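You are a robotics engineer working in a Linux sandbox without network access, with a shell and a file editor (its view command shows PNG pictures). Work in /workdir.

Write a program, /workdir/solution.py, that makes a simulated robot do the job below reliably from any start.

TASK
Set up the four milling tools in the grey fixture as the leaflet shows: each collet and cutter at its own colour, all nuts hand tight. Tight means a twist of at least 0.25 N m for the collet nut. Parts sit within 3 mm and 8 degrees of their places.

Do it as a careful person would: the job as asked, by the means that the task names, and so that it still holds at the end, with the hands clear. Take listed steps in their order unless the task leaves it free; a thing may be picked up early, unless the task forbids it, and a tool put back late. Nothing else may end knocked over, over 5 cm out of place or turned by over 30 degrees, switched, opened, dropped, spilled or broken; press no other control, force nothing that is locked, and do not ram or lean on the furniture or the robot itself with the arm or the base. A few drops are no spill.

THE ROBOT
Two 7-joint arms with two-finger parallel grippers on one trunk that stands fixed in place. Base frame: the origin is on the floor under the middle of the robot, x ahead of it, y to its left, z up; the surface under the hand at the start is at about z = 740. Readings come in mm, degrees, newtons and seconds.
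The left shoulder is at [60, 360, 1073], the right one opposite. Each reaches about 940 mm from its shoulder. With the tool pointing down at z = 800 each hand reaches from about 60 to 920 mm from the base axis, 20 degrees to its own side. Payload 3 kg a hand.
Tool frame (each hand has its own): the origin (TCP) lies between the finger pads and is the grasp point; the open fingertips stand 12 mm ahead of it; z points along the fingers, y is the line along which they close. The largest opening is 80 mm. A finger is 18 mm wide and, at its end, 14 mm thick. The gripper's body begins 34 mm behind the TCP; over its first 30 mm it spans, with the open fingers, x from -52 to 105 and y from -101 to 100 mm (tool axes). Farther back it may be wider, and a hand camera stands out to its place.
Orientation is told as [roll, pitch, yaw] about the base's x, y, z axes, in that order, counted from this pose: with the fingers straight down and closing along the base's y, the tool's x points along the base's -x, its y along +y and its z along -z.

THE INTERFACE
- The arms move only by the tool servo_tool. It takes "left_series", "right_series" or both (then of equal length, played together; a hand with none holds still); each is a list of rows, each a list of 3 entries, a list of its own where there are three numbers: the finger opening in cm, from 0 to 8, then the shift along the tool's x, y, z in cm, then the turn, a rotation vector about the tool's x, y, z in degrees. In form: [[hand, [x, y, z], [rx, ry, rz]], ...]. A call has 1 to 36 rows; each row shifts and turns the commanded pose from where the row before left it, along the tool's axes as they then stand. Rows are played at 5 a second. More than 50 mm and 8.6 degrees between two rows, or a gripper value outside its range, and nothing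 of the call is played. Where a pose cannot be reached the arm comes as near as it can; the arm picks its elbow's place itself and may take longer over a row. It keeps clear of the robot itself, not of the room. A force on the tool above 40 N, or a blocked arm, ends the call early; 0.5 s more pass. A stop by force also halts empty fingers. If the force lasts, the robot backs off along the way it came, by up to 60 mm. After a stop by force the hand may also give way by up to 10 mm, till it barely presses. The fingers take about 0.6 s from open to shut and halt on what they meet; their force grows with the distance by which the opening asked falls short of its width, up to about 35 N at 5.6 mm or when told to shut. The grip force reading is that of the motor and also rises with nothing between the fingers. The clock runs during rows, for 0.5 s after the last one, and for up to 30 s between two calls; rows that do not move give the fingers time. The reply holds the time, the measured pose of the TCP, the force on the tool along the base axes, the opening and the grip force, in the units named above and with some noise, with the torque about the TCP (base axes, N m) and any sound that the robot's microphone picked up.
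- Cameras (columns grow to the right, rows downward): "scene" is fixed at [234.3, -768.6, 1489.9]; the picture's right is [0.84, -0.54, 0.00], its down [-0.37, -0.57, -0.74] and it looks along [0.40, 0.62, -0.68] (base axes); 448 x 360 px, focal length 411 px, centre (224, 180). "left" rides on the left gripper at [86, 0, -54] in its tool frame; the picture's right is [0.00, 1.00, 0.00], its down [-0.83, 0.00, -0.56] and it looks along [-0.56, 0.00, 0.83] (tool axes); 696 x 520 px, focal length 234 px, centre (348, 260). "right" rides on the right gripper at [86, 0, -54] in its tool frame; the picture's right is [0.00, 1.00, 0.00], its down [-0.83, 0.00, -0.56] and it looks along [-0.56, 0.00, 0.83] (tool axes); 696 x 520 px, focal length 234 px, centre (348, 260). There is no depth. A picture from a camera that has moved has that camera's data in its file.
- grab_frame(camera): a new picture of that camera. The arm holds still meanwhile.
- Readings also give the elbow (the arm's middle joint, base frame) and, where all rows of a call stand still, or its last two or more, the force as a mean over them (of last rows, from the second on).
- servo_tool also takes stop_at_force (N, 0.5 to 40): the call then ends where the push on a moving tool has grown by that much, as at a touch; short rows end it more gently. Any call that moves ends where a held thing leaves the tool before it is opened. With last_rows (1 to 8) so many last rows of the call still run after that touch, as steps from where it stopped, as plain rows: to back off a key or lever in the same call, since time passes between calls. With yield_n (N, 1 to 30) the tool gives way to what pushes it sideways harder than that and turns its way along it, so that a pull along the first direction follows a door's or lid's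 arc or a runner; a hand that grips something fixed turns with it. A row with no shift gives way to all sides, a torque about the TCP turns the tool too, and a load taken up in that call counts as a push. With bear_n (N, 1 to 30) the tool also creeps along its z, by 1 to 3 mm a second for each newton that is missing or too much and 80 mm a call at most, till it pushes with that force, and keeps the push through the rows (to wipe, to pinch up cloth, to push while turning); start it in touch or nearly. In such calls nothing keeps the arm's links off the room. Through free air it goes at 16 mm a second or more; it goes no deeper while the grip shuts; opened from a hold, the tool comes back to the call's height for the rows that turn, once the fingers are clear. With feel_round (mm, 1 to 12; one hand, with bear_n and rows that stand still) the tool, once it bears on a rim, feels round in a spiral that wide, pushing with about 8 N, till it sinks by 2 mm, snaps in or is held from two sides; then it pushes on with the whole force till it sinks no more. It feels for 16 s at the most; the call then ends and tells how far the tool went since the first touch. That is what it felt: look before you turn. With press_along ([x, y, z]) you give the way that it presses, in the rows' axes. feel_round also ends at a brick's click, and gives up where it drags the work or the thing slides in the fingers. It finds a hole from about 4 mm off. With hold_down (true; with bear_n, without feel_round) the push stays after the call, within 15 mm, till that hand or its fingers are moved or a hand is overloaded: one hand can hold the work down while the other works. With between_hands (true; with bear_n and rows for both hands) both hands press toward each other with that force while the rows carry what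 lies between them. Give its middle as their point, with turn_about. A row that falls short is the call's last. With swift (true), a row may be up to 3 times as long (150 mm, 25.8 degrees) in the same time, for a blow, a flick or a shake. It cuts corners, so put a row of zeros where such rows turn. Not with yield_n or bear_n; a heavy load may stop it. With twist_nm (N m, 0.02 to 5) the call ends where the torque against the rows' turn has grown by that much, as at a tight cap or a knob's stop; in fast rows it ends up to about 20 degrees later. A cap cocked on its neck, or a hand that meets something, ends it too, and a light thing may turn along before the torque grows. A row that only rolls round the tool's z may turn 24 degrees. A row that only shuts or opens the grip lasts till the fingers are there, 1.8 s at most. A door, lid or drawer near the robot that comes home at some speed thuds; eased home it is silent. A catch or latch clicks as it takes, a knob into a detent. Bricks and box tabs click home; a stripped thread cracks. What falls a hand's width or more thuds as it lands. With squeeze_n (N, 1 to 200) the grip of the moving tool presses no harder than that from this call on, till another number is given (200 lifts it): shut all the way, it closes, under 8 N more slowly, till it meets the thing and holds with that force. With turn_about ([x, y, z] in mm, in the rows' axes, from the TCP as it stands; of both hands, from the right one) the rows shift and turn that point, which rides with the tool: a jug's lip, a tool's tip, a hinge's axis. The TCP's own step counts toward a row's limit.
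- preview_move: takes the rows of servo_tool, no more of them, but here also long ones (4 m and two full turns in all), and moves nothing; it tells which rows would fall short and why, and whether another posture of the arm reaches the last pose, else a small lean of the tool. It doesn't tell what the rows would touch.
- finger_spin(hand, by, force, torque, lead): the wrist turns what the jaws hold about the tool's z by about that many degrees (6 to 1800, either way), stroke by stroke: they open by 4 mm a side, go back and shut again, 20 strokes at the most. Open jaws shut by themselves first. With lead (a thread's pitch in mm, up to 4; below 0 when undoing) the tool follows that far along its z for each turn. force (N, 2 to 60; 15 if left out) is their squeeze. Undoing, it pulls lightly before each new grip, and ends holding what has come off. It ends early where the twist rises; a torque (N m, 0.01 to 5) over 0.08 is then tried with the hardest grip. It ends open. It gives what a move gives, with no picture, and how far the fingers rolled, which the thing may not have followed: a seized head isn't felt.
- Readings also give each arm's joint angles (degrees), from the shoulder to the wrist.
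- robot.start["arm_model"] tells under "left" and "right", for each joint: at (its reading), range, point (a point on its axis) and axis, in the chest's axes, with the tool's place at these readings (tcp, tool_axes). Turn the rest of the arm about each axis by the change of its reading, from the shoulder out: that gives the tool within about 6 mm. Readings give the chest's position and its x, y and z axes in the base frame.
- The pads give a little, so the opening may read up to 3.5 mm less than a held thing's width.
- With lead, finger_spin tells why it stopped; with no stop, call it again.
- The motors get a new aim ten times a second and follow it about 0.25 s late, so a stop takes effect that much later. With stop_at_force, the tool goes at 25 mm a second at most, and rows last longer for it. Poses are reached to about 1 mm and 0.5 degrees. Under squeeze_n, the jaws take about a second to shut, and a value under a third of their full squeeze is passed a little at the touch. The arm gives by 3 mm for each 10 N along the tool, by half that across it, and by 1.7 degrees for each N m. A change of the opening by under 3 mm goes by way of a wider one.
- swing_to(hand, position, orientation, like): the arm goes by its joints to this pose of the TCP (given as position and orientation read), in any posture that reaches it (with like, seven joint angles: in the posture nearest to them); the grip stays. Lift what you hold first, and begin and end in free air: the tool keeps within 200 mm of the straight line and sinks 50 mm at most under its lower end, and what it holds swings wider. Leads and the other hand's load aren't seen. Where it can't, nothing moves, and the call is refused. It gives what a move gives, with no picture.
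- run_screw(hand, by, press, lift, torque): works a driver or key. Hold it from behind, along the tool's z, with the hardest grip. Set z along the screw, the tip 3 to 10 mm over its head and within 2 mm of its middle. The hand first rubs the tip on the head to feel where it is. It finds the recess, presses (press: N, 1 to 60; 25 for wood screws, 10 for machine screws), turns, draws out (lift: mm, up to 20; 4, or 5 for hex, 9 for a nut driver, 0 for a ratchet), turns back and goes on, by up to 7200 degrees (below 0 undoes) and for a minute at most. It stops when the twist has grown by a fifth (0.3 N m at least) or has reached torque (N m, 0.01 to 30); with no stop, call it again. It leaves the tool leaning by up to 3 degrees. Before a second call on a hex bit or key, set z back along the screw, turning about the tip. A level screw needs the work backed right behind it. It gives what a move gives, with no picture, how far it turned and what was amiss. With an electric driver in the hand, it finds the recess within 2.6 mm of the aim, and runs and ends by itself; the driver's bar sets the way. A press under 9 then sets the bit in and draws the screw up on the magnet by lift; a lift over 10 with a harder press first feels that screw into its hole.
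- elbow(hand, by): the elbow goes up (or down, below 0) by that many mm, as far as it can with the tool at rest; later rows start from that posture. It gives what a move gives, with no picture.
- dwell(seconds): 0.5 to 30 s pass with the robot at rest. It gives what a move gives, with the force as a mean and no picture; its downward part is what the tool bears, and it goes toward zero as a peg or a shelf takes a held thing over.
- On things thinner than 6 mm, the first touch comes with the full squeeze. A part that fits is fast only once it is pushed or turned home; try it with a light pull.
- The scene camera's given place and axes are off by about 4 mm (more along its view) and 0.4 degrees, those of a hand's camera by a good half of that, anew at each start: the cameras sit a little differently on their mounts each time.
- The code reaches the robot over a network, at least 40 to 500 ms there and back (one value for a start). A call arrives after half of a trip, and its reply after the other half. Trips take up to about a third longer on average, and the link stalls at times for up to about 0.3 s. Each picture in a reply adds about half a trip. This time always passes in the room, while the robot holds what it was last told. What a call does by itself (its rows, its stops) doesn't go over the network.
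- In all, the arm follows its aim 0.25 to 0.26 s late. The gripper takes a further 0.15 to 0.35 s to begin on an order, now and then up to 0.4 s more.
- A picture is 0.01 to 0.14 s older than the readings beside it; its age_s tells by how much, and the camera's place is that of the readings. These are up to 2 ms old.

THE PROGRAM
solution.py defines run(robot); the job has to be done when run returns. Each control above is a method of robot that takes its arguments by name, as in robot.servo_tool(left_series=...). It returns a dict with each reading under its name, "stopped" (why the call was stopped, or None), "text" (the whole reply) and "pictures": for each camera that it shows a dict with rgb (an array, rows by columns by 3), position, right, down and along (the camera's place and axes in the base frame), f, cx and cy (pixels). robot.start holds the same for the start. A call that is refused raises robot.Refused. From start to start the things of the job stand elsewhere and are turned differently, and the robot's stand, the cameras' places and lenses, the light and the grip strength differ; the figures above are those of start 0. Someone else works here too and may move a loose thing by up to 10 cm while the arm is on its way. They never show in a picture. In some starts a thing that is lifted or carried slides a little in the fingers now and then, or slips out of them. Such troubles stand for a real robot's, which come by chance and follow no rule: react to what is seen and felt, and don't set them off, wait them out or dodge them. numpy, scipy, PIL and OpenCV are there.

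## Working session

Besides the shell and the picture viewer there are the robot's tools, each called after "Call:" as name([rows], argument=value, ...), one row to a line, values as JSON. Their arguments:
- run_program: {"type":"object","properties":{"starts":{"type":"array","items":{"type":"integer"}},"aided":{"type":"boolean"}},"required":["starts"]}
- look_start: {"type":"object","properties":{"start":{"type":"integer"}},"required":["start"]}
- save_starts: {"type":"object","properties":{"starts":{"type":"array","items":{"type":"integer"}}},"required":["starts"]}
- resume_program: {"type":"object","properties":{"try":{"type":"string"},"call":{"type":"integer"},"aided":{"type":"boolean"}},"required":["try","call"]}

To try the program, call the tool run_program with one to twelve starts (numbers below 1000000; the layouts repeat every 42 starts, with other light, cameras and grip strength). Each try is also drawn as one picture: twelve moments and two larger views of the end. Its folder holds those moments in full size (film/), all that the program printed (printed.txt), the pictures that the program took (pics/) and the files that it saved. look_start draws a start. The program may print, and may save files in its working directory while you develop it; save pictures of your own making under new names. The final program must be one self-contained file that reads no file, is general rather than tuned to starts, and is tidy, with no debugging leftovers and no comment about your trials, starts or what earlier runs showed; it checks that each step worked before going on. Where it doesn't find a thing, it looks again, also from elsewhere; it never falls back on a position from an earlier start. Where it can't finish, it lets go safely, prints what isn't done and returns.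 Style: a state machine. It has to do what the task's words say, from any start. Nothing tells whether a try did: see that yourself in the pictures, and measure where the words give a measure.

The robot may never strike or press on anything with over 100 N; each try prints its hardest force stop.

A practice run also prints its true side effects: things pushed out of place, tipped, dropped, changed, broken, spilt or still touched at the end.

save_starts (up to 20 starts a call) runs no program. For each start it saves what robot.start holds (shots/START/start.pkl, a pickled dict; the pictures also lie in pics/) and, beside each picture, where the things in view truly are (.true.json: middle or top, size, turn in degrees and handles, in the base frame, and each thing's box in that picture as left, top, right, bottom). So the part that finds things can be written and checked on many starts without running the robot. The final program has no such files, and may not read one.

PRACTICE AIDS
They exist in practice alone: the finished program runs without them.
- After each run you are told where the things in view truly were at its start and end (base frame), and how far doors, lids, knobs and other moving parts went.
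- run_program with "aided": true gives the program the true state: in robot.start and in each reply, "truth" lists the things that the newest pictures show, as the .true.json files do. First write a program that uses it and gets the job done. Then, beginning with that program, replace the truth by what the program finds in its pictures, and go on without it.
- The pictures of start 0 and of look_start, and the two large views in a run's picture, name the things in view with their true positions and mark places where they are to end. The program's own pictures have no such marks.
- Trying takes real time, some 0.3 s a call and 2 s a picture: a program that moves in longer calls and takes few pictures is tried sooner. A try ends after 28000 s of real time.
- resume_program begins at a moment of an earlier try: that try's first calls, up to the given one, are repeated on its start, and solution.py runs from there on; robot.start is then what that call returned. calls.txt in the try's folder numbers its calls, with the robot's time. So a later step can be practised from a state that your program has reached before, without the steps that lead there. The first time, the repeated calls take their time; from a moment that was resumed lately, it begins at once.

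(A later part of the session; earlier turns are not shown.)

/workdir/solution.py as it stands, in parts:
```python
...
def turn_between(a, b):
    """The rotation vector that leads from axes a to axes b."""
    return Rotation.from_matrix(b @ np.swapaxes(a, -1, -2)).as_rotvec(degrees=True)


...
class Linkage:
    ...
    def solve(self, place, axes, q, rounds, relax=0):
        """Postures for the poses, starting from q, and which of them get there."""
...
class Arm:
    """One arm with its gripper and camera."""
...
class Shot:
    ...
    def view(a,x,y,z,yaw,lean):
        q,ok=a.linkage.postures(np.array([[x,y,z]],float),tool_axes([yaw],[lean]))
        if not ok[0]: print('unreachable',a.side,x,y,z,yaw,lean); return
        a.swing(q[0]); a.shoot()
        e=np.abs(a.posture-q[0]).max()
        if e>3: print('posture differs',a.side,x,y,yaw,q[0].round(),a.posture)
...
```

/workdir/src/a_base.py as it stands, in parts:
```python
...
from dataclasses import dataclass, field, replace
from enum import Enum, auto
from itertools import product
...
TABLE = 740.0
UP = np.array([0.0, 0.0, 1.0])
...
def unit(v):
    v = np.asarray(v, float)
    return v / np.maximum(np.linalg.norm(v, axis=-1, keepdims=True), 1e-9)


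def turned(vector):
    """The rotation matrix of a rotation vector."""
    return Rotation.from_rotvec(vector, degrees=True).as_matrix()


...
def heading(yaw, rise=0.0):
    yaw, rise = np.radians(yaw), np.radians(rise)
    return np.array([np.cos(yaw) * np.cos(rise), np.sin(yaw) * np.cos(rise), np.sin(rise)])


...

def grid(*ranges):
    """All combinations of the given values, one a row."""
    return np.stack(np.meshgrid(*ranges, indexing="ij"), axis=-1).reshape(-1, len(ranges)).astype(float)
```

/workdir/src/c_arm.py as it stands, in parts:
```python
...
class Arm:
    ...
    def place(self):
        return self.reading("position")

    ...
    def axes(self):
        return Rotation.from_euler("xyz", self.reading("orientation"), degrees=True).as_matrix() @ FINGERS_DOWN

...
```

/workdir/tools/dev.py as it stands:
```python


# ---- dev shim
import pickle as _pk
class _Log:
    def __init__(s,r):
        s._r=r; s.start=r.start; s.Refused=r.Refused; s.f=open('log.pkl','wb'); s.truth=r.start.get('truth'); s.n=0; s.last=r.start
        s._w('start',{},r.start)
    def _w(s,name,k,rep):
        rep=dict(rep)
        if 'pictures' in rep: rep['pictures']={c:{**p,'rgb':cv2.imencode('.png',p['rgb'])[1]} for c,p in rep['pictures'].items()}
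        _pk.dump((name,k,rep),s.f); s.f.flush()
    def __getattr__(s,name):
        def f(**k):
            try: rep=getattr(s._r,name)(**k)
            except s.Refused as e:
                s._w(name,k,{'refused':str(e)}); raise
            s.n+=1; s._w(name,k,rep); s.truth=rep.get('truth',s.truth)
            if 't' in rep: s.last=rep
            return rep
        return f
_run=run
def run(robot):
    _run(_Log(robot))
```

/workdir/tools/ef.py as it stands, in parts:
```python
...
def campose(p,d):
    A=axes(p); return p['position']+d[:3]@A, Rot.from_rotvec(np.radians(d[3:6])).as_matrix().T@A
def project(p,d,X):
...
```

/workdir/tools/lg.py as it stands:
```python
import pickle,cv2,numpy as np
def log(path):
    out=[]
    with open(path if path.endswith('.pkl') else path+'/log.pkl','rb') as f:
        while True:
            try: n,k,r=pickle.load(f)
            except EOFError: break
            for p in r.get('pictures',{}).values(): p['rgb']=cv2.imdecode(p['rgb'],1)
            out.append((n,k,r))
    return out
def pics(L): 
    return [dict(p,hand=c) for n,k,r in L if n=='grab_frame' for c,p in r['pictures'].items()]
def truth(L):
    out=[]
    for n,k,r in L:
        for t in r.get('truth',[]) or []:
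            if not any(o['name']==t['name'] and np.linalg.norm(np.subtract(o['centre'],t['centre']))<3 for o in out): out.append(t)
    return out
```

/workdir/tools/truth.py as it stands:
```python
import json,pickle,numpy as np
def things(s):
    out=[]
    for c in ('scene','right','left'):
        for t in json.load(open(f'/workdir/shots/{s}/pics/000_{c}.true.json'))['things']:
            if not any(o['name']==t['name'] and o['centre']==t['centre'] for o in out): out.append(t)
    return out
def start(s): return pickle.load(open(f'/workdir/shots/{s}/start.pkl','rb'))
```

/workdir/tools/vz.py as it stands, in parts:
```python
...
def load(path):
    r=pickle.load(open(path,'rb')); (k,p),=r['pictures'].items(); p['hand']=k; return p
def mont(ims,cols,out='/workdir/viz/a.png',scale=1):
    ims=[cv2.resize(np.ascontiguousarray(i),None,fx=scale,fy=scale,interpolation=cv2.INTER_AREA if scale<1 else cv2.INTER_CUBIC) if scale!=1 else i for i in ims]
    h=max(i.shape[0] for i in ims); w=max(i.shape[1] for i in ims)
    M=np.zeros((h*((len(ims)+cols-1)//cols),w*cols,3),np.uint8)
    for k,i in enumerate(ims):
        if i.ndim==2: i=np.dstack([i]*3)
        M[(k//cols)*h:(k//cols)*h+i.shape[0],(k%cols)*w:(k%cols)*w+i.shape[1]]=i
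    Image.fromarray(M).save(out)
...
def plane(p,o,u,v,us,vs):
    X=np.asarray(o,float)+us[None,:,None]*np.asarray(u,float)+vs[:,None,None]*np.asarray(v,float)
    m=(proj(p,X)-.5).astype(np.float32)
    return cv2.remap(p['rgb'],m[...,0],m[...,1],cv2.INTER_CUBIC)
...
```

```bash
cd /workdir; cat > src/b_shapes.py <<'E'
# ---------------------------------------------------------------- shapes

class Look(IntEnum):
    """What a surface looks like in a picture."""
    RED = 0
    YELLOW = auto()
    GREEN = auto()
    BLUE = auto()
    GOLD = auto()
    WOOD = auto()
    PAPER = auto()
    BENCH = auto()
    STEEL = auto()
    MIRROR = auto()
    BLACK = auto()
    NOT_WOOD = auto()


COLOURS = (Look.RED, Look.YELLOW, Look.GREEN, Look.BLUE)


@dataclass
class Solid:
    """A box (size: half its width and depth) or a rod (size: its radius at either end)."""
    centre: np.ndarray
    axes: np.ndarray
    half_length: float
    size: tuple
    is_rod: bool

    @classmethod
    def box(cls, low, high):
        half = np.subtract(high, low) / 2
        return cls(low + half, np.eye(3), half[2], tuple(half[:2]), False)

    @classmethod
    def rod(cls, low, high, radii, y=0.0):
        return cls(np.array([0, y, (low + high) / 2]), np.eye(3), (high - low) / 2, radii, True)

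    def moved(self, origin, axes):
        return replace(self, centre=origin + axes @ self.centre, axes=axes @ self.axes)

    def ends(self):
        """The outlines of its two end faces."""
        if self.is_rod:
            rims = np.multiply.outer(self.size, circle(16))
        else:
            rims = np.stack([grid([-1, 1], [-1, 1], [0]) * [*self.size, 0]] * 2)
        return self.centre + (rims + np.multiply.outer([[-1], [1]], UP * self.half_length)) @ self.axes.T

    def distance(self, points):
        x, y, z = ((points - self.centre) @ self.axes).T
        if self.is_rod:
            gaps = [np.hypot(x, y) - np.interp(z, [-self.half_length, self.half_length], self.size)]
        else:
            gaps = [np.abs(x) - self.size[0], np.abs(y) - self.size[1]]
        gaps = np.array(gaps + [np.abs(z) - self.half_length])
        return np.sqrt((np.maximum(gaps, 0) ** 2).sum(axis=0)) + np.minimum(gaps.max(axis=0), 0)


def distance(solids, points, cap):
    """How far the points are from the table and the solids, counted up to cap."""
    flat = points.reshape(-1, 3)
    gap = np.minimum(flat[:, 2] - TABLE, cap)
    x, y, z = flat.T.copy()
    for solid in solids:
        corners = solid.ends().reshape(-1, 3)
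        low, high = corners.min(axis=0) - cap, corners.max(axis=0) + cap
        near = np.flatnonzero((z < high[2]) & (x > low[0]) & (x < high[0]) & (y > low[1]) & (y < high[1]))
        if len(near):
            gap[near] = np.minimum(gap[near], solid.distance(flat[near]))
    return gap.reshape(points.shape[:-1])


def line(start, end, spacing=5.0):
    """Points along an edge, each with the edge's direction."""
    step = np.subtract(end, start, dtype=float)
    n = int(np.ceil(np.linalg.norm(step) / spacing))
    return np.hstack([start + np.outer(np.arange(n) + 0.5, step / n), np.tile(unit(step), (n, 1))])


def rim(centre, radius, count):
    return np.hstack([centre + radius * circle(count), np.cross(UP, circle(count))])


def rectangle(xs, ys, z, spacing=5.0):
    corners = grid(xs, ys, [z])[[0, 1, 3, 2, 0]]
    return np.vstack([line(a, b, spacing) for a, b in zip(corners, corners[1:])])


def patch(points, look, normals=UP):
    """Points on a surface, each with its normal and its look."""
    return np.column_stack([points[:, :3], np.broadcast_to(normals, (len(points), 3)), np.full(len(points), look)])


@dataclass(eq=False)
class Shape:
    """A thing in its own frame: what it fills, how it looks, and how it can rest."""
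    name: str
    solids: list
    skin: np.ndarray
    edges: np.ndarray
    mark: tuple                  # its most telling spot: place, look and radius
    rests: tuple = ((0, 0),)     # tilt of its z, and height of its origin above what bears it

    def outline(self, eye):
        return self.edges


@dataclass(eq=False)
class Lathe(Shape):
    """A part that is round about its z."""
    profile: np.ndarray = None   # height and radius, from the foot round the outside to the top
    grips: tuple = ()            # height, width, and whether it can be fitted when held there

    @classmethod
    def of(cls, name, faces, **more):
        """Faces are the profile's corners, each with the look of the face that ends there."""
        profile = np.array([face[:2] for face in faces], float)
        solids, skin = [], []
        for (z0, r0), (z1, r1), (_, _, look) in zip(profile, profile[1:], faces[1:]):
            if z1 > z0:
                solids.append(Solid.rod(z0, z1, (r0, r1)))
            if look is not None:
                share = np.tile([0.2, 0.8, 0.5], 4)[:, None]
                points = circle(12) * (r0 + (r1 - r0) * share) + UP * (z0 + (z1 - z0) * share)
                skin.append(patch(points, look, unit(circle(12) * (z1 - z0) - UP * (r1 - r0))))
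        edges = np.vstack([rim(UP * z, r, int(12 + r)) for z, r in profile if r > 0])
        return cls(name, solids, np.vstack(skin), edges, profile=profile, **more)

    @property
    def foot(self):
        return self.profile[0, 0]

    @property
    def top(self):
        return self.profile[-1, 0]

    def outline(self, eye):
        """Its rims and its contour, as far as it does not hide them itself."""
        edges = [self.edges]
        for (z0, r0), (z1, r1) in zip(self.profile, self.profile[1:]):
            spread = (r0 + (r1 - r0) * (eye[2] - z0) / max(z1 - z0, 1e-6)) / max(np.hypot(*eye[:2]), 1e-6)
            if z1 > z0 and abs(spread) < 1:
                for sign in (-1, 1):
                    out = heading(np.degrees(np.arctan2(eye[1], eye[0]) + sign * np.arccos(spread)))
                    edges.append(line(out * r0 + UP * z0, out * r1 + UP * z1, 2.0))
        edges = np.vstack(edges)
        rays = edges[:, None, :3] + unit(eye - edges[:, :3])[:, None] * np.geomspace(1.5, 70, 16)[:, None]
        radius = np.interp(rays[..., 2], *self.profile[1:-1].T, left=0, right=0)
        return edges[(np.hypot(rays[..., 0], rays[..., 1]) > radius - 0.2).all(axis=1)]


@dataclass(eq=False)
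class Body:
    """A shape at a place."""
    shape: Shape
    origin: np.ndarray
    axes: np.ndarray
    grade: float = 0.0           # how well the pictures bear it out

    @property
    def axis(self):
        return self.axes[:, 2]

    @property
    def solids(self):
        return [solid.moved(self.origin, self.axes) for solid in self.shape.solids]

    def at(self, points):
        return self.origin + np.asarray(points, float) @ self.axes.T


def solids_of(bodies):
    return [solid for body in bodies for solid in body.solids]


# ---------------------------------------------------------------- the things of the job

SOCKETS = dict(zip(COLOURS, (135.6, 45.2, -45.2, -135.6)))
PLATE_TOP, SOCKET_TOP, KEY_TOP = 11.6, 79.5, 88.0
HOLE_FLOOR = 6.0


def fixture_shape():
    solids = [Solid.box((-60, -190, 0), (44, 190, PLATE_TOP)), Solid.box((-20, -209, 0), (4, 209, 9))]
    skin, edges = [], [rectangle((-60, 44), (-190, 190), PLATE_TOP, 8)]
    for colour, y in SOCKETS.items():
        top = np.array([0, y, SOCKET_TOP])
        solids += [Solid.rod(PLATE_TOP, SOCKET_TOP, (30.4, 30.4), y),
                   Solid.box(top + [-8, -30.5, 0], (8, y + 30.5, KEY_TOP))]
        skin += [patch(grid([-51, -41], y + np.array([-25, -18, 18, 25]), [PLATE_TOP]), colour),
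                 patch(top + 24 * circle(4), Look.STEEL)]
        rims = np.vstack([rim(top, 30.4, 48), rim(top, 17.3, 32)])
        edges += [rims[np.abs(rims[:, 0]) > 12], rectangle((-56, -36), (y - 30, y + 30), PLATE_TOP)]
    mark = ((-46, SOCKETS[Look.YELLOW], PLATE_TOP), Look.YELLOW, 20)
    return Shape("fixture", solids, np.vstack(skin), np.vstack(edges), mark)


def wooden_shape(name, x, y, height):
    def border(margin):
        return rectangle((-x - margin, x + margin), (-y - margin, y + margin), height, 25)

    skin = [patch(border(-4), Look.WOOD), patch(border(-18), Look.WOOD), patch(border(8), Look.NOT_WOOD)]
    return Shape(name, [Solid.box((-x, -y, 0), (x, y, height))], np.vstack(skin),
                 rectangle((-x, x), (-y, y), height, 8), ((0, 0, height), Look.WOOD, 80))


def leaflet_shape():
    face = turned([0, 20, 0])
    solids = [Solid.box((0, -212, 0), (90, 212, 284)).moved(np.zeros(3), face)]
    skin = [patch(grid([0], np.linspace(-200, 200, 15), [12, 110, 125]) @ face.T, Look.PAPER),
            patch(grid([-12, -30], np.linspace(-200, 200, 15), [0]), Look.BENCH),
            patch(grid([0, 15, 30], [-240, -225, 225, 240], [0]), Look.BENCH)]
    edges = [line((0, -210, 0), (0, 210, 0), 10)] + [line((0, y, 0), face @ (0, y, 150), 8) for y in (-210, 210)]
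    return Shape("leaflet", solids, np.vstack(skin), np.vstack(edges), (face @ (0, 0, 60), Look.PAPER, 120))


def collet_shape(colour, bore):
    faces = [(-17, bore, None), (-17, 8.5, Look.STEEL), (10, 11.5, Look.MIRROR), (10, 12, None), (17, 12, colour),
             (17, bore, colour)]
    return Lathe.of(f"{colour.name.lower()} collet", faces, mark=((0, 0, 14), colour, 10),
                    rests=((0, 17), (83, 11), (180, 17)), grips=((13, 24, True),))


def cutter_shape(colour, shank, head, length):
    foot = -length / 2
    faces = [(foot, 0, None), (foot, shank, None), (foot + 40, shank, Look.MIRROR), (foot + 45, shank, colour),
             (foot + 45, head, None), (-foot, head, Look.GOLD), (-foot, 0, None)]
    return Lathe.of(f"{colour.name.lower()} cutter", faces, mark=((0, 0, 22), Look.GOLD, 6),
                    rests=((0, -foot), (86, head - 1)), grips=((22, 2 * head, True),))


FIXTURE = fixture_shape()
FURNITURE = (wooden_shape("carrier", 90, 90, 70), wooden_shape("block", 120, 55, 20), leaflet_shape())
HOLDER = Lathe.of(
    "tool holder",
    [(-58, 0, None), (-58, 4, None), (-43, 6, Look.BLACK), (-43, 9, None), (5.5, 16, Look.STEEL),
     (5.5, 24.5, Look.BLACK), (21.5, 24.5, Look.BLACK), (21.5, 16.5, Look.BLACK), (44, 16.5, Look.STEEL),
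     (58, 16, Look.STEEL), (58, 12, Look.STEEL)],
    mark=((0, 0, 13), Look.BLACK, 16), rests=((90, 23), (74, 21), (0, 58)),
    grips=((41, 33, True), (-8, 28, False), (13.5, 49, False)))
NUT = Lathe.of(
    "collet nut",
    [(-12.5, 16, None), (-12.5, 21, Look.BLACK), (12.5, 21, Look.BLACK), (12.5, 18.5, None), (12.5, 9, Look.STEEL)],
    mark=((0, 0, 12), Look.STEEL, 16), rests=((0, 12.5), (90, 21), (180, 12.5)), grips=((8, 42, True),))
SHANKS = dict(zip(COLOURS, (3, 4, 5, 6)))
COLLETS = {colour: collet_shape(colour, SHANKS[colour] + 0.4) for colour in COLOURS}
CUTTERS = {colour: cutter_shape(colour, SHANKS[colour], head, length)
           for colour, head, length in zip(COLOURS, (6, 7, 6, 8), (66, 71, 70, 68))}


E
python - <<'E'
import re
s=open('/workdir/src/a_base.py').read()
s=s.replace("from enum import Enum, auto","from enum import Enum, IntEnum, auto")
s=s.replace('''def grid(*ranges):''','''def circle(count):
    """Level directions, evenly spread."""
    angles = np.linspace(0, 2 * np.pi, count, endpoint=False)
    return np.column_stack([np.cos(angles), np.sin(angles), np.zeros(count)])


def grid(*ranges):''')
open('/workdir/src/a_base.py','w').write(s)
E
cat > /tmp/a.py <<'E'
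import sys; sys.path.insert(0,'/workdir/tools')
from lg import *; from vz import *
import glob
ims=[]
for f in sorted(glob.glob('/workdir/runs/006_start0/c*.pkl'))[11:26]:
    ims.append(load(f)['rgb'][:450])
mont(ims,4,scale=.65)
E
python /tmp/a.py
```

```text
(no output)
```

View /workdir/viz/a.png

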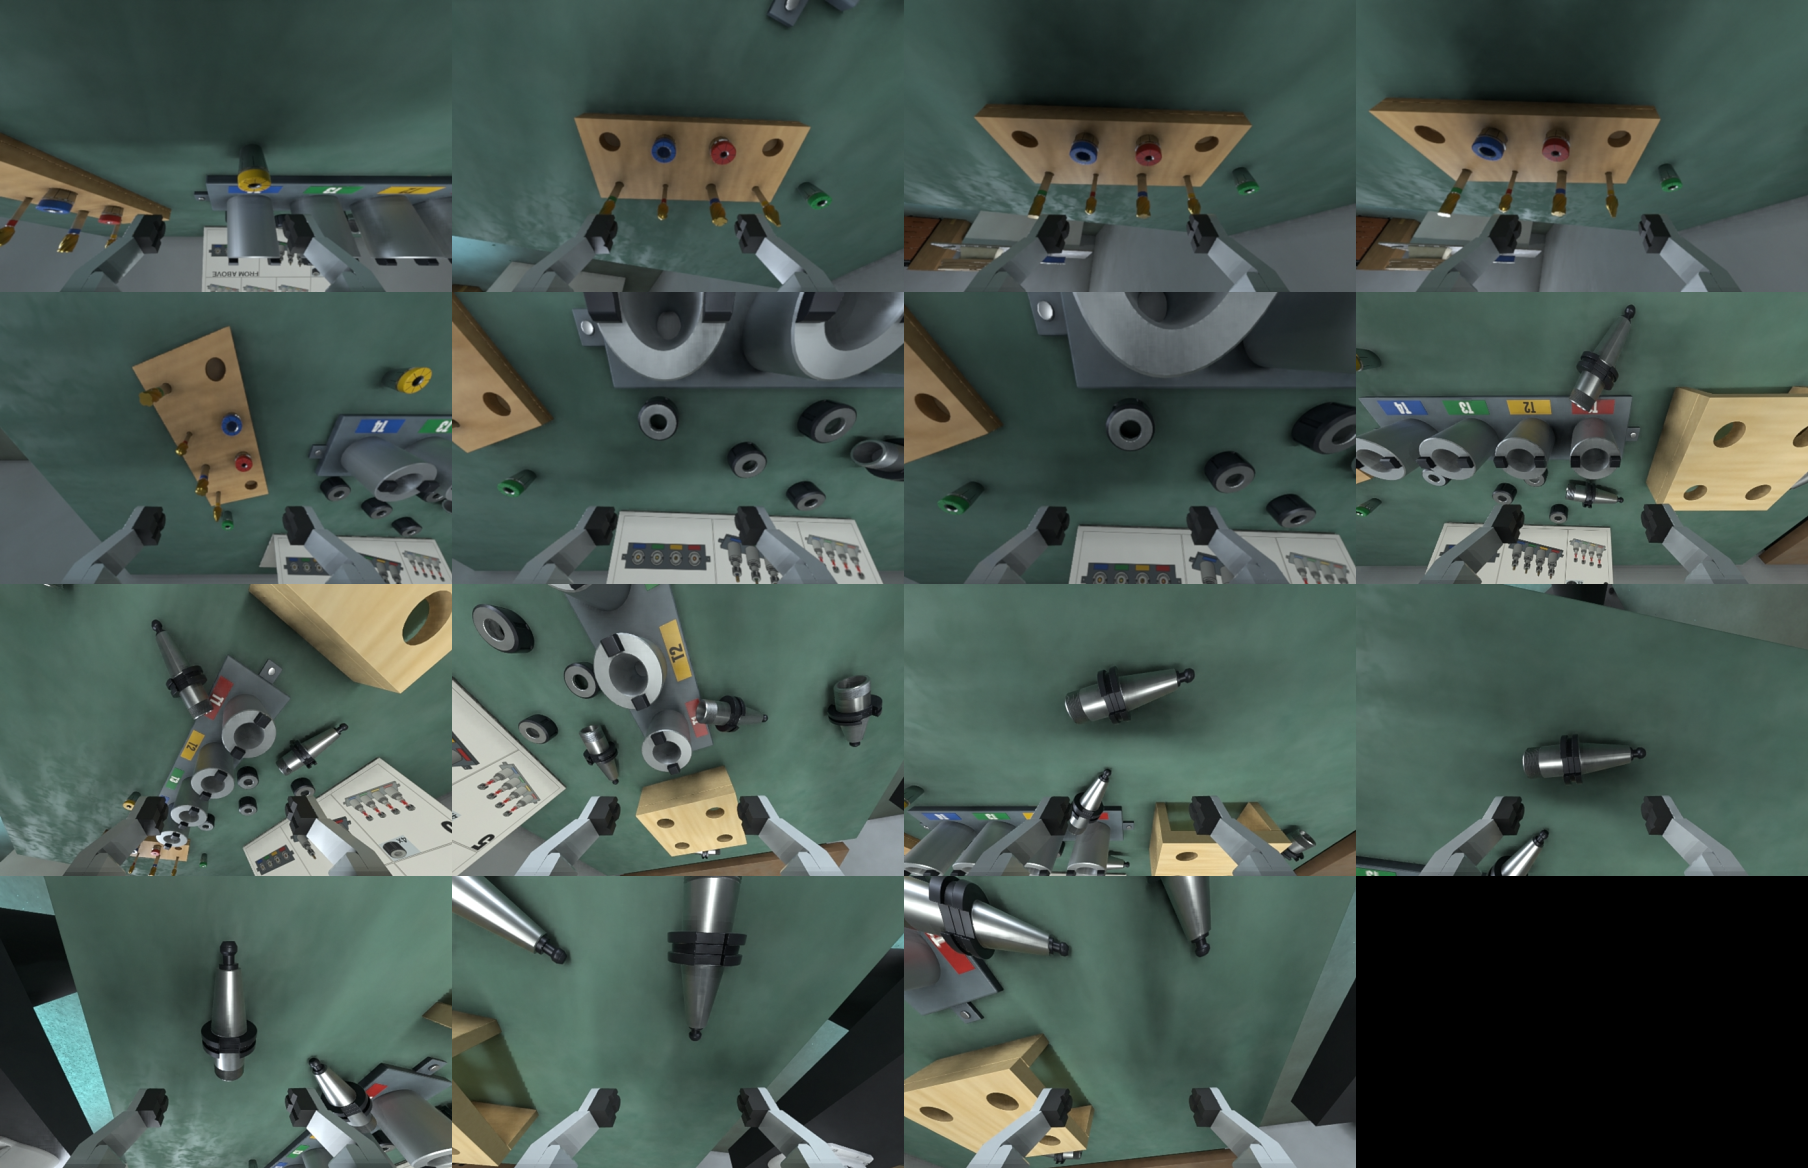

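```bash
cd /workdir; cat > /tmp/a.py <<'E'
import sys; sys.path.insert(0,'/workdir/tools')
from lg import *; from vz import *
from truth import things
from ef import campose
import glob,pickle
x,cam=pickle.load(open('/workdir/tools/m1.pkl','rb'))
ims=[]
for k in (13,14):
  p=load(f'/workdir/runs/006_start0/c{k}.pkl'); c,A=campose(p,cam[p['hand']]); p.update(position=c,right=A[0],down=A[1],along=A[2])
  for t in things(0):
    if 'cutter' in t['name']:
        o=np.array(t['centre'])*[1,1,0]+[0,0,746]; d=p['position']-o; u=np.cross([0,0,1],d); u/=np.linalg.norm(u)
        us=np.arange(-20,20,.1); vs=np.arange(80,15,-.1)
        a=grid(plane(p,o,u,[0,0,1],us,vs),us,vs,5); cv2.putText(a,t['name'],(60,640),0,.6,(255,255,255)); ims.append(a)
mont(ims,4)
E
python /tmp/a.py
```

```text
(no output)
```

View /workdir/viz/a.png

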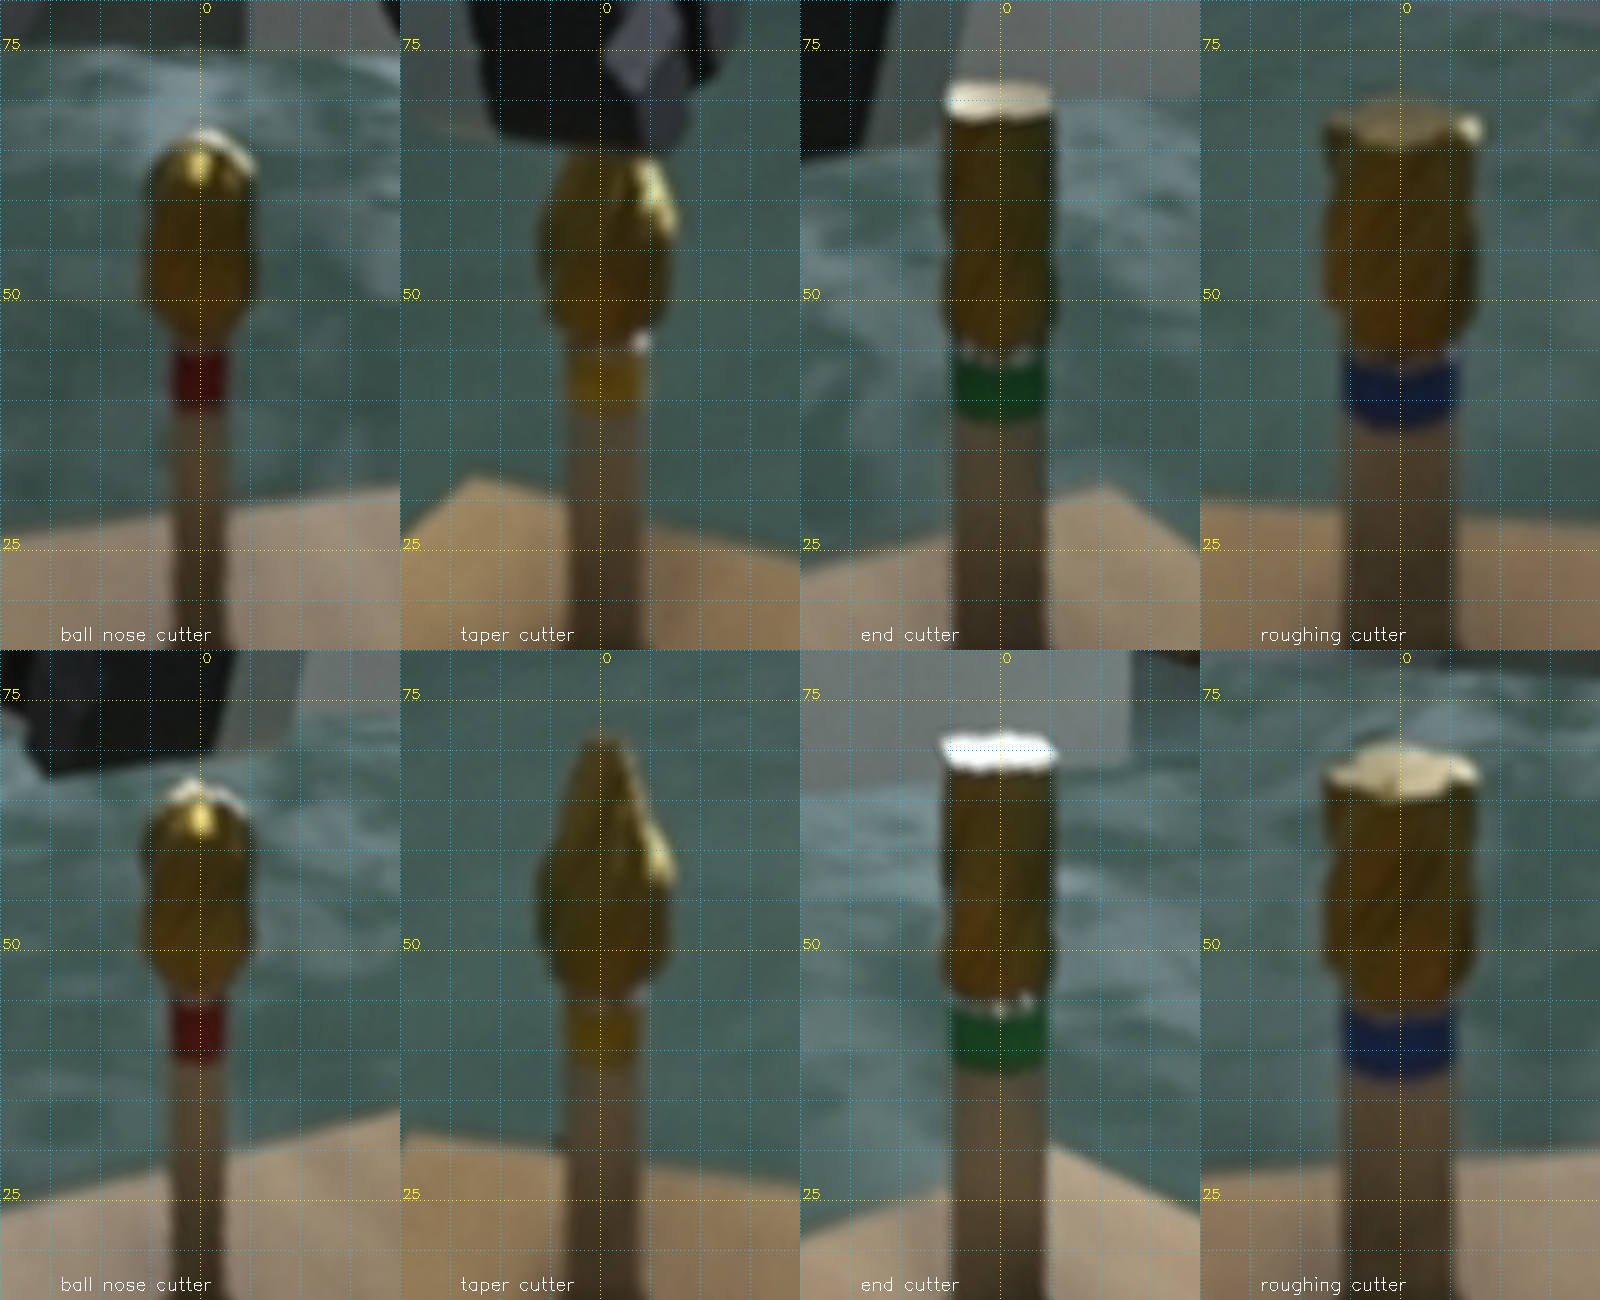

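```bash
cd /workdir; python - <<'E'
s=open('/workdir/src/b_shapes.py').read()
a=s.index('def cutter_shape'); b=s.index('FIXTURE = fixture_shape()')
s=s[:a]+'''def cutter_shape(colour, shank, head, shoulder, tip, length):
    faces = [(0, 0, None), (0, shank, None), (40, shank, Look.MIRROR), (45.5, shank, colour), (50, head, None),
             (shoulder, head, Look.GOLD), (length, tip, None), (length, 0, None)]
    faces = [(z - 35, r, look) for z, r, look in faces]
    return Lathe.of(f"{colour.name.lower()} cutter", faces, mark=((0, 0, 20), Look.GOLD, 6),
                    rests=((0, 35), (86, head - 1)), grips=((20, 2 * head, True),))


'''+s[b:]
a=s.index('SHANKS = ')
s=s[:a]+'''CUTTER_SIZES = dict(zip(COLOURS, [(3, 6, 61, 2.5, 66), (4, 7, 56, 1.5, 71), (5, 6, 69, 5, 70), (6, 8, 67, 7, 68)]))
COLLETS = {colour: collet_shape(colour, sizes[0] + 0.4) for colour, sizes in CUTTER_SIZES.items()}
CUTTERS = {colour: cutter_shape(colour, *sizes) for colour, sizes in CUTTER_SIZES.items()}


# ---------------------------------------------------------------- the hand

def loft(near, far, spacing):
    """Points on a tapered block, given its two end faces as (x from, x to, y from, y to, z)."""
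    near, far = np.array(near, float), np.array(far, float)
    levels = np.linspace(0, 1, int(np.ceil(abs(far[4] - near[4]) / spacing)) + 1)
    points = []
    for share in levels:
        x0, x1, y0, y1, z = near + (far - near) * share
        face = grid(*[np.linspace(a, b, int(np.ceil((b - a) / spacing)) + 1) for a, b in ((x0, x1), (y0, y1))], [z])
        border = np.isin(face[:, 0], (x0, x1)) | np.isin(face[:, 1], (y0, y1))
        points.append(face[border | (share == 0)])
    return np.vstack(points)


def finger_pieces(opening):
    y = opening / 2
    pad = loft((-9, 9, y, y + 14, 12), (-9, 9, y, y + 16, -8), 7)
    stem = loft((-9, 9, y + 3, y + 16, -8), (-10.5, 10.5, y + 8, y + 26, -36), 10)
    return [piece * [1, side, 1] for piece in (pad, stem) for side in (-1, 1)]


HAND = np.vstack([loft((-16, 16, -101, 101, -35), (-32, 32, -101, 101, -98), 16),
                  loft((-52, -29, -16, 16, -40), (-52, -29, -16, 16, -88), 16),
                  loft((71, 106, -15, 15, -47), (71, 106, -15, 15, -85), 12),
                  loft((40, 72, -8, 8, -72), (25, 57, -8, 8, -92), 16),
                  grid([0], [0], [-105, -130, -160]).repeat(16, axis=0) + np.tile(46 * circle(16), (3, 1)),
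                  loft((-35, 35, -90, -45, -108), (-35, 35, -90, -45, -150), 25)])


'''
open('/workdir/src/b_shapes.py','w').write(s)
E
cat > src/d_vision.py <<'E'
# ---------------------------------------------------------------- pictures

BENCH_TINT = np.array([-0.21, -0.13])
WORKPLACE = ((345, 1080), (-780, 530))

# Log red/green and log blue/green against the bench's, and how far off they may be.
TINTS = {Look.RED: (1.0, 0.05, 0.45), Look.YELLOW: (0.43, -0.95, 0.42), Look.GREEN: (-0.45, -0.35, 0.33),
         Look.BLUE: (0.0, 0.6, 0.28), Look.GOLD: (0.54, -0.95, 0.45), Look.WOOD: (0.42, -0.28, 0.19),
         Look.PAPER: (0.25, 0.07, 0.1), Look.BENCH: (0.0, 0.0, 0.09), Look.STEEL: (0.2, 0.1, 0.13),
         Look.MIRROR: (0.2, -0.03, 0.42), Look.BLACK: (0.12, 0.1, 0.25)}
# Log brightness against the bench's at which a look fades out, and at which it is full.
SHADES = {Look.PAPER: (0.0, 0.3), Look.BENCH: (-1.3, -0.8), Look.STEEL: (-1.0, -0.4), Look.BLACK: (-0.1, -0.9)}


def looks_of(rgb):
    """How much each pixel has of each look, from 0 to 255."""
    light = np.log(cv2.GaussianBlur(rgb, (0, 0), 0.6) + 4)
    tint, shade = light[..., ::2] - light[..., 1:2], light.mean(axis=2)
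    bench, level = BENCH_TINT, np.median(shade)
    for width in (0.11, 0.08, 0.06):
        alike = np.linalg.norm(tint[::4, ::4] - bench, axis=2) < width
        if alike.sum() > 200:
            bench, level = np.median(tint[::4, ::4][alike], axis=0), np.median(shade[::4, ::4][alike])
    red, blue, shade = tint[..., 0] - float(bench[0]), tint[..., 1] - float(bench[1]), shade - float(level)
    looks = np.zeros((*shade.shape, len(Look)), np.uint8)
    for look, (r, b, width) in TINTS.items():
        match = 255 / (1 + (((red - r) ** 2 + (blue - b) ** 2) / width ** 2) ** 3)
        if look in SHADES:
            none, full = SHADES[look]
            match *= np.clip((shade - none) / (full - none), 0, 1)
        looks[..., look] = match
    looks[..., Look.NOT_WOOD] = 255 - looks[..., Look.WOOD]
    return looks


class Shot:
    """A picture from a hand's camera."""

    GRIPPER_ROW = 446

    def __init__(self, arm, picture):
        self.arm, self.tool = arm, (arm.place, arm.axes)
        self.given_eye = np.array(picture["position"], float)
        self.given_axes = np.array([picture[name] for name in ("right", "down", "along")], float)
        self.focal, self.middle = float(picture["f"]), np.array([picture["cx"], picture["cy"]]) - 0.5
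        rgb = picture["rgb"].astype(np.float32)
        self.tones, self.looks = np.sqrt(rgb * (120 / rgb.mean()) + 4) * 22, looks_of(rgb)
        self.fingers = [arm.place + piece @ arm.axes.T for piece in finger_pieces(arm.width)]
        self.cover = np.zeros(rgb.shape[:2], np.float32)
        self.aim()

    def aim(self):
        """Take in what is known of how the camera really sits on its mount."""
        self.eye = self.given_eye + self.arm.mount_error[:3] @ self.given_axes
        self.axes = turned(self.arm.mount_error[3:]).T @ self.given_axes

    def project(self, points):
        seen = (points - self.eye) @ self.axes.T
        return self.middle + self.focal * seen[..., :2] / np.maximum(seen[..., 2:], 1), seen[..., 2]

    def hide_behind(self, solids):
        """Note for each pixel the height under which the solids or the gripper block the view."""
        pieces = [(np.inf, finger) for finger in self.fingers]
        for solid in solids:
            rings = np.linspace(*solid.ends(), int(solid.half_length // 6) + 2)
            pieces += [(min(a[:, 2].max(), b[:, 2].max()) / 2 + max(a[:, 2].max(), b[:, 2].max()) / 2, np.vstack([a, b]))
                       for a, b in zip(rings, rings[1:])]
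        self.cover[:] = 0
        for height, corners in sorted(pieces, key=lambda piece: piece[0]):
            pixels, depth = self.project(corners)
            if depth.min() > 5:
                hull = cv2.convexHull(np.round(pixels).astype(np.int32))
                cv2.fillConvexPoly(self.cover, hull, min(height, 1e4))
                if height == np.inf:
                    cv2.polylines(self.cover, [hull], True, 1e4, 9)
        self.cover[self.GRIPPER_ROW:] = self.cover[:3] = self.cover[:, :3] = self.cover[:, -3:] = 1e4

    def locate(self, points):
        """The points' rows and columns, and which of them are in view."""
        pixels, depth = self.project(points)
        rows = np.clip(pixels[..., 1] + 0.5, 0, self.cover.shape[0] - 1).astype(int)
        columns = np.clip(pixels[..., 0] + 0.5, 0, self.cover.shape[1] - 1).astype(int)
        return rows, columns, (depth > 20) & (self.cover[rows, columns] < points[..., 2] + 1)

    def find_edges(self, pixels, normals, reach):
        """For each pixel the way to the best edge along its normal, and how clear that edge is."""
        steps = np.arange(-reach - 1, reach + 1.01, 0.5)
        across = 0
        for aside in (-1, 0, 1):
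            spots = (pixels + aside * normals[:, ::-1] * [-1, 1])[:, None] + steps[:, None] * normals[:, None]
            across = across + cv2.remap(self.tones, spots.astype(np.float32), None, cv2.INTER_CUBIC) / 3
        change = across[:, 2:] - across[:, :-2]
        slope = np.linalg.norm(change + 2 * (change - change.mean(axis=2, keepdims=True)), axis=2)
        before, here, after, steps = slope[:, :-2], slope[:, 1:-1], slope[:, 2:], steps[2:-2]
        peaks = np.where((here >= after) & (here > before), here, 0)
        best = np.arange(len(pixels)), (np.sqrt(peaks) * np.exp(-0.7 * (steps / reach) ** 2)).argmax(axis=1)
        bend = np.minimum(before[best] - 2 * here[best] + after[best], -1e-3)
        return (steps[best[1]] + np.clip((before[best] - after[best]) / bend / 4, -0.25, 0.25),
                np.clip((peaks[best] - 4) / 12, 0, 1))

    def compare(self, body, reach):
        """A body's edges against the picture's: points, gaps, clearness, and pixels a mm along the gaps."""
        edges = body.shape.outline((self.eye - body.origin) @ body.axes)
        points = body.at(edges[:, :3])
        seen = self.locate(points)[2]
        if seen.sum() < 8:
            return np.zeros((0, 3)), np.zeros(0), np.zeros(0), np.zeros((0, 3))
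        points = points[seen]
        pixels, depth = self.project(points)
        normals = unit(self.project(points + 0.1 * edges[seen, 3:] @ body.axes.T)[0] - pixels)[:, ::-1] * [1, -1]
        outward = np.sum(normals * (pixels - self.middle), axis=1) / self.focal
        rates = np.column_stack([normals, -outward]) @ self.axes * (self.focal / depth)[:, None]
        return (points, *self.find_edges(pixels, normals, reach), rates)


def likeness(shape, origins, axes, shots):
    """For many poses of a shape, how well the pictures show its surfaces there, from 0 to 1."""
    points = origins[:, None] + shape.skin[:, :3] @ np.swapaxes(axes, 1, 2)
    normals = shape.skin[:, 3:6] @ np.swapaxes(axes, 1, 2)
    looks = shape.skin[:, 6].astype(int)
    found, weight = np.zeros(points.shape[:2]), np.zeros(points.shape[:2])
    for shot in shots:
        rows, columns, seen = shot.locate(points)
        facing = np.maximum(np.sum(normals * unit(shot.eye - origins)[:, None], axis=2), 0) * seen
        found += facing * shot.looks[rows, columns, looks] / 255
        weight += facing
    groups = looks[:, None] == np.unique(looks)
    return np.exp(np.log((found @ groups + 0.1) / (weight @ groups + 0.5) * 0.9 + 0.1).mean(axis=1))


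def shots_of(place, shots, most):
    """The nearest shots that have the place in their picture."""
    def shows(shot):
        pixel, depth = shot.project(place)
        return depth > 20 and -20 < pixel[0] < shot.cover.shape[1] + 20 and -20 < pixel[1] < shot.GRIPPER_ROW

    return sorted(filter(shows, shots), key=lambda shot: np.linalg.norm(shot.eye - place))[:most]


def doubt(shift, turn, axes=np.eye(3)):
    """How firmly a pose is believed, given the doubt along and about the axes."""
    frame = np.kron(np.eye(2), axes)
    return frame @ np.diag(np.r_[np.broadcast_to(shift, 3), np.broadcast_to(turn, 3)] ** -2.0) @ frame.T


def fit(body, shots, firmness, reaches=(5, 4, 3, 2, 2), arms=()):
    """The body moved so that its edges meet the pictures'; the arms' camera mounts are fitted with it."""
    start, size = body, 6 + 6 * len(arms)
    prior = np.kron(np.eye(size // 6), doubt(3.0, 0.4))
    prior[:6, :6] = firmness
    for reach in reaches if shots else ():
        rows, gaps, clear = [], [], []
        for shot in shots:
            points, gap, clearness, rates = shot.compare(body, reach)
            row = np.zeros((len(points), size))
            row[:, :6] = np.hstack([rates, np.radians(np.cross(points - body.origin, rates))])
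            if shot.arm in arms:
                row[:, 6 + 6 * arms.index(shot.arm):][:, :6] = -np.hstack(
                    [rates @ shot.axes.T, np.radians(np.cross(points - shot.eye, rates)) @ shot.axes.T])
            rows.append(row), gaps.append(gap), clear.append(clearness)
        rows, gaps, clear = np.vstack(rows), np.concatenate(gaps), np.concatenate(clear)
        gone = np.concatenate([body.origin - start.origin, turn_between(start.axes, body.axes)]
                              + [arm.mount_error for arm in arms])
        step = np.zeros(size)
        for width in reach * np.array([0.5, 0.5, 0.25, 0.25, 0.25]):
            weighted = rows.T * (clear / (1 + ((gaps - rows @ step) / width) ** 2))
            step = np.linalg.solve(weighted @ rows + prior, weighted @ gaps - prior @ gone)
        body = replace(body, origin=body.origin + step[:3], axes=turned(step[3:6]) @ body.axes)
        for arm, change in zip(arms, step[6:].reshape(-1, 6)):
            arm.mount_error = arm.mount_error + change
        for shot in shots:
            shot.aim()
    return graded(body, shots)


def graded(body, shots):
    met = total = 0.0
    for shot in shots:
        _, gaps, clear, _ = shot.compare(body, 3)
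        met, total = met + np.sum(clear * np.exp(-gaps ** 2)), total + len(gaps)
    alike = likeness(body.shape, body.origin[None], body.axes[None], shots)[0]
    return replace(body, grade=float(alike * met / (total + 20)) ** 0.5)


def nudge(body, shots, shift, turn, axes=np.eye(3)):
    """The pose near the body's at which the pictures show its surfaces best."""
    chance = np.random.default_rng(0)
    for scale in (1.0, 0.6, 0.35, 0.2):
        steps = chance.normal(size=(120, 6)) * scale
        steps[0] = 0
        origins = body.origin + steps[:, :3] * shift @ axes.T
        turns = turned(steps[:, 3:] * turn @ axes.T) @ body.axes
        best = likeness(body.shape, origins, turns, shots).argmax()
        body = replace(body, origin=origins[best], axes=turns[best])
    return body


def spots(look, radius, places, shots, most):
    """Where on a sheet of places (4 mm apart) the pictures agree best on a blot of that look."""
    found, weight = np.zeros(places.shape[:2]), np.full(places.shape[:2], 0.5)
    for shot in shots:
        rows, columns, seen = shot.locate(places)
        found += seen * shot.looks[rows, columns, look] / 255
        weight += seen
    blot = ndimage.gaussian_filter((found / weight) ** 2, radius / 8)
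    peaks = np.argwhere((blot == ndimage.maximum_filter(blot, 5)) & (blot > 0.03))
    return [places[tuple(peak)] for peak in sorted(peaks, key=lambda peak: -blot[tuple(peak)])[:most]]


def floor_under(places, furniture):
    """The height of what would bear a thing at these places."""
    floor = np.full(places.shape[:-1], TABLE)
    for body in furniture:
        slab = body.solids[0]
        if slab.axes[2, 2] > 0.99:
            over = (np.abs((places - slab.centre) @ slab.axes)[..., :2] < slab.size).all(axis=-1)
            floor[over] = slab.centre[2] + slab.half_length
    return floor


def guesses(shape, shots, furniture, area, most):
    """Resting poses at which the pictures may show the shape, the likeliest first."""
    xs, ys = (np.arange(low, high, 4.0) for low, high in area)
    sheet = grid(xs, ys, [0]).reshape(len(xs), len(ys), 3)
    mark, look, radius = shape.mark
    floor = floor_under(sheet, furniture)
    holes = np.where(floor > TABLE + 15, TABLE + HOLE_FLOOR, floor)
    result = []
    for tilt, height in shape.rests:
        yaws = [0] if isinstance(shape, Lathe) and tilt in (0, 180) else np.arange(0, 360, 12)
        axes = turned(np.outer(yaws, UP)) @ turned([0, tilt, 0])
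        places = sheet + UP * ((floor if tilt else holes) + height + (axes[0] @ mark)[2])[..., None]
        for spot in spots(look, radius, places, shots, most):
            shifts = grid([-1, 0, 1], [-1, 0, 1], [0]) * radius / 4
            origins = ((spot - axes @ mark)[:, None] + shifts).reshape(-1, 3)
            turns = axes.repeat(len(shifts), axis=0)
            scores = likeness(shape, origins, turns, shots_of(spot, shots, 10))
            result.append(Body(shape, origins[scores.argmax()], turns[scores.argmax()], scores.max()))
    return sorted(result, key=lambda body: -body.grade)


FLAT = doubt((20, 20, 0.01), (0.01, 0.01, 10))


def find_furniture(shape, shots, arms=()):
    """The best match for a thing that stands flat on the bench."""
    matches = []
    for body in guesses(shape, shots, [], WORKPLACE, 4)[:2]:
        body = nudge(body, shots, np.array([1, 1, 0]) * shape.mark[2] / 4, UP * 4)
        matches.append(graded(body, shots))
    if not matches:
        return None
    body = max(matches, key=lambda match: match.grade)
    if arms:
        for shot in shots:
            shot.hide_behind(body.solids)
    return fit(body, shots, FLAT, (10, 8, 6, 4, 3, 2, 2), arms)


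def sharpen(body, shots):
    """A loose part's pose as exactly as the shots give it."""
    if abs(body.axis[2]) > 0.99:
        body = nudge(body, shots, np.array([2, 2, 0]), 0)
        return fit(body, shots, doubt((10, 10, 0.1), 0.1))
    return fit(nudge(body, shots, 2.5, 4), shots, doubt(5, 10))


def collides(body, others):
    """Whether the core of a part is where something else is."""
    core = np.array([solid.centre for solid in body.solids])
    radii = np.array([min(solid.size) for solid in body.solids])
    in_hole = body.axis[2] > 0.99
    solids = solids_of(other for other in others if not (in_hole and other.shape in FURNITURE[:2]))
    return bool(np.any(distance(solids, core, 30) < radii * 0.5))


E
cat > tools/build.sh <<'E'
#!/bin/bash
# build.sh [dev] : concatenates src/*.py into solution.py (with the logging shim if dev)
cd /workdir
cat src/*.py > solution.py
if [ "$1" = dev ]; then cat tools/dev.py >> solution.py; fi
E
chmod +x tools/build.sh
cat > tools/off.py <<'E'
"""offline access to the program's parts and logs"""
import sys,glob,types,time
sys.path.insert(0,'/workdir/tools')
import os
os.environ.setdefault('OMP_NUM_THREADS','1'); os.environ.setdefault('OPENBLAS_NUM_THREADS','1')
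import numpy as np, cv2
from lg import log,truth
from vz import mont
np.set_printoptions(precision=2,suppress=True,linewidth=170)
S=types.ModuleType('S'); sys.modules['S']=S
for f in sorted(glob.glob('/workdir/src/*.py')): exec(compile(open(f).read(),f,'exec'),S.__dict__)
class R:
    Refused=Exception
    def __init__(s,st): s.start=st
def replay(path,arms=None,which=None):
    L=log(path); rb=R(L[0][2]); arms=arms or {s:S.Arm(rb,s) for s in('left','right')}; shots=[]; last=L[0][2]; n_=0
    for i,(n,k,r) in enumerate(L):
        if n=='grab_frame':
            if which is None or n_ in which:
                a=arms[k['camera']]; a.reply=last; sh=S.Shot(a,r['pictures'][k['camera']]); sh.rgb=r['pictures'][k['camera']]['rgb']; sh.call=i; sh.truth=r.get('truth'); sh.hide_behind([]); shots.append(sh)
            n_+=1
        elif 'left_position' in r: last=r
    return L,arms,shots
def draw(sh,bodies,scale=2,col=(255,0,255),all=False):
    im=cv2.resize(sh.rgb,None,fx=scale,fy=scale,interpolation=cv2.INTER_CUBIC)
    for b in bodies:
        P=b.at(b.shape.outline((sh.eye-b.origin)@b.axes)[:,:3]); uv,d=sh.project(P); ok=(d>20) if all else sh.locate(P)[2]
        for u,v in np.round((uv[ok]+.5)*scale-.5).astype(int):
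            if 0<=u<im.shape[1]-1 and 0<=v<im.shape[0]-1: im[v:v+1+(scale>2),u:u+1+(scale>2)]=col
    return im
def yaw(b): return np.degrees(np.arctan2(b.axes[1,0],b.axes[0,0]))
NAMES={'ball nose cutter':'red cutter','taper cutter':'yellow cutter','end cutter':'green cutter','roughing cutter':'blue cutter'}
def tname(t): return NAMES.get(t['name'],t['name'])
def taxis(t): return S.heading(t['yaw'],90-t['tilt'])
def tcentre(t):
    c=np.array(t['centre'])
    return c+taxis(t)*(35-t['size'][2]/2) if 'cutter' in t['name'] else c
E
cat > /tmp/a.py <<'E'
import sys; sys.path.insert(0,'/workdir/tools')
from off import *
ims=[]
for s in (12,38,41,18):
    t=time.time(); L,arms,shots=replay(f'/workdir/runs/011_start{s}'); t1=time.time()
    F=[S.find_furniture(S.FIXTURE,shots,list(arms.values()))]
    print(s,[a.mount_error for a in arms.values()],t1-t,time.time()-t1)
    for sh in S.FURNITURE:
        for x in shots: x.hide_behind(S.solids_of(F))
        F.append(S.find_furniture(sh,shots))
    for b in F: print('  ',b.shape.name,b.origin,round(yaw(b),1),round(b.grade,2))
    print(time.time()-t1)
    if s==12: ims+=[draw(shots[k],F)[:900] for k in (2,3,7,10)]
mont(ims,2,scale=.7)
E
python /tmp/a.py
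```

```text
12 [array([-0.65,  2.77, -0.45,  0.1 , -0.08,  0.06]), array([-0.2 , -0.58,  5.85,  0.11, -0.14, -0.11])] 1.0152180194854736 0.4962434768676758
   fixture [629.91 -70.08 740.  ] -0.1 0.83
   carrier [650.13 272.13 740.  ] -0.6 0.76
   block [ 651.95 -438.11  740.  ] -159.8 0.8
   leaflet [1020.1  -246.61  740.  ] 68.4 0.26
1.6768500804901123
38 [array([-0.77,  1.36, -2.45,  0.4 ,  0.  , -0.09]), array([ 1.42,  1.83, -3.6 , -0.19, -0.04, -0.29])] 1.2294528484344482 0.41418886184692383
   fixture [629.55 -19.44 740.  ] 0.1 0.83
   carrier [604.95 325.24 740.  ] 86.0 0.84
   block [ 697.88 -371.04  740.  ] 172.8 0.77
   leaflet [1015.45  -96.4   740.  ] 46.3 0.29
1.5555458068847656
41 [array([ 1.05,  2.52, -0.17,  0.3 ,  0.17,  0.23]), array([ 0.86,  3.02,  1.25,  0.08, -0.06, -0.19])] 0.8685150146484375 0.4676215648651123
   fixture [630.29 -70.27 740.  ] 0.1 0.8
   carrier [650.01 270.2  740.  ] 90.0 0.83
   block [ 718.22 -427.48  740.  ] 12.4 0.77
   leaflet [1019.19  -59.85  740.  ] 65.6 0.26
1.3584821224212646
18 [array([ 1.04, -1.34, -0.97, -0.07,  0.03,  0.19]), array([-0.25,  0.59, -1.06, -0.08, -0.17,  0.14])] 0.9074869155883789 0.522019624710083
   fixture [630.03 -20.83 740.  ] -0.1 0.82
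   carrier [650.48 319.47 740.  ] 90.0 0.84
   block [659.05 324.98 740.  ] 59.7 0.27
   leaflet [1012.35   25.78  740.  ] 75.0 0.29
1.606884479522705
```

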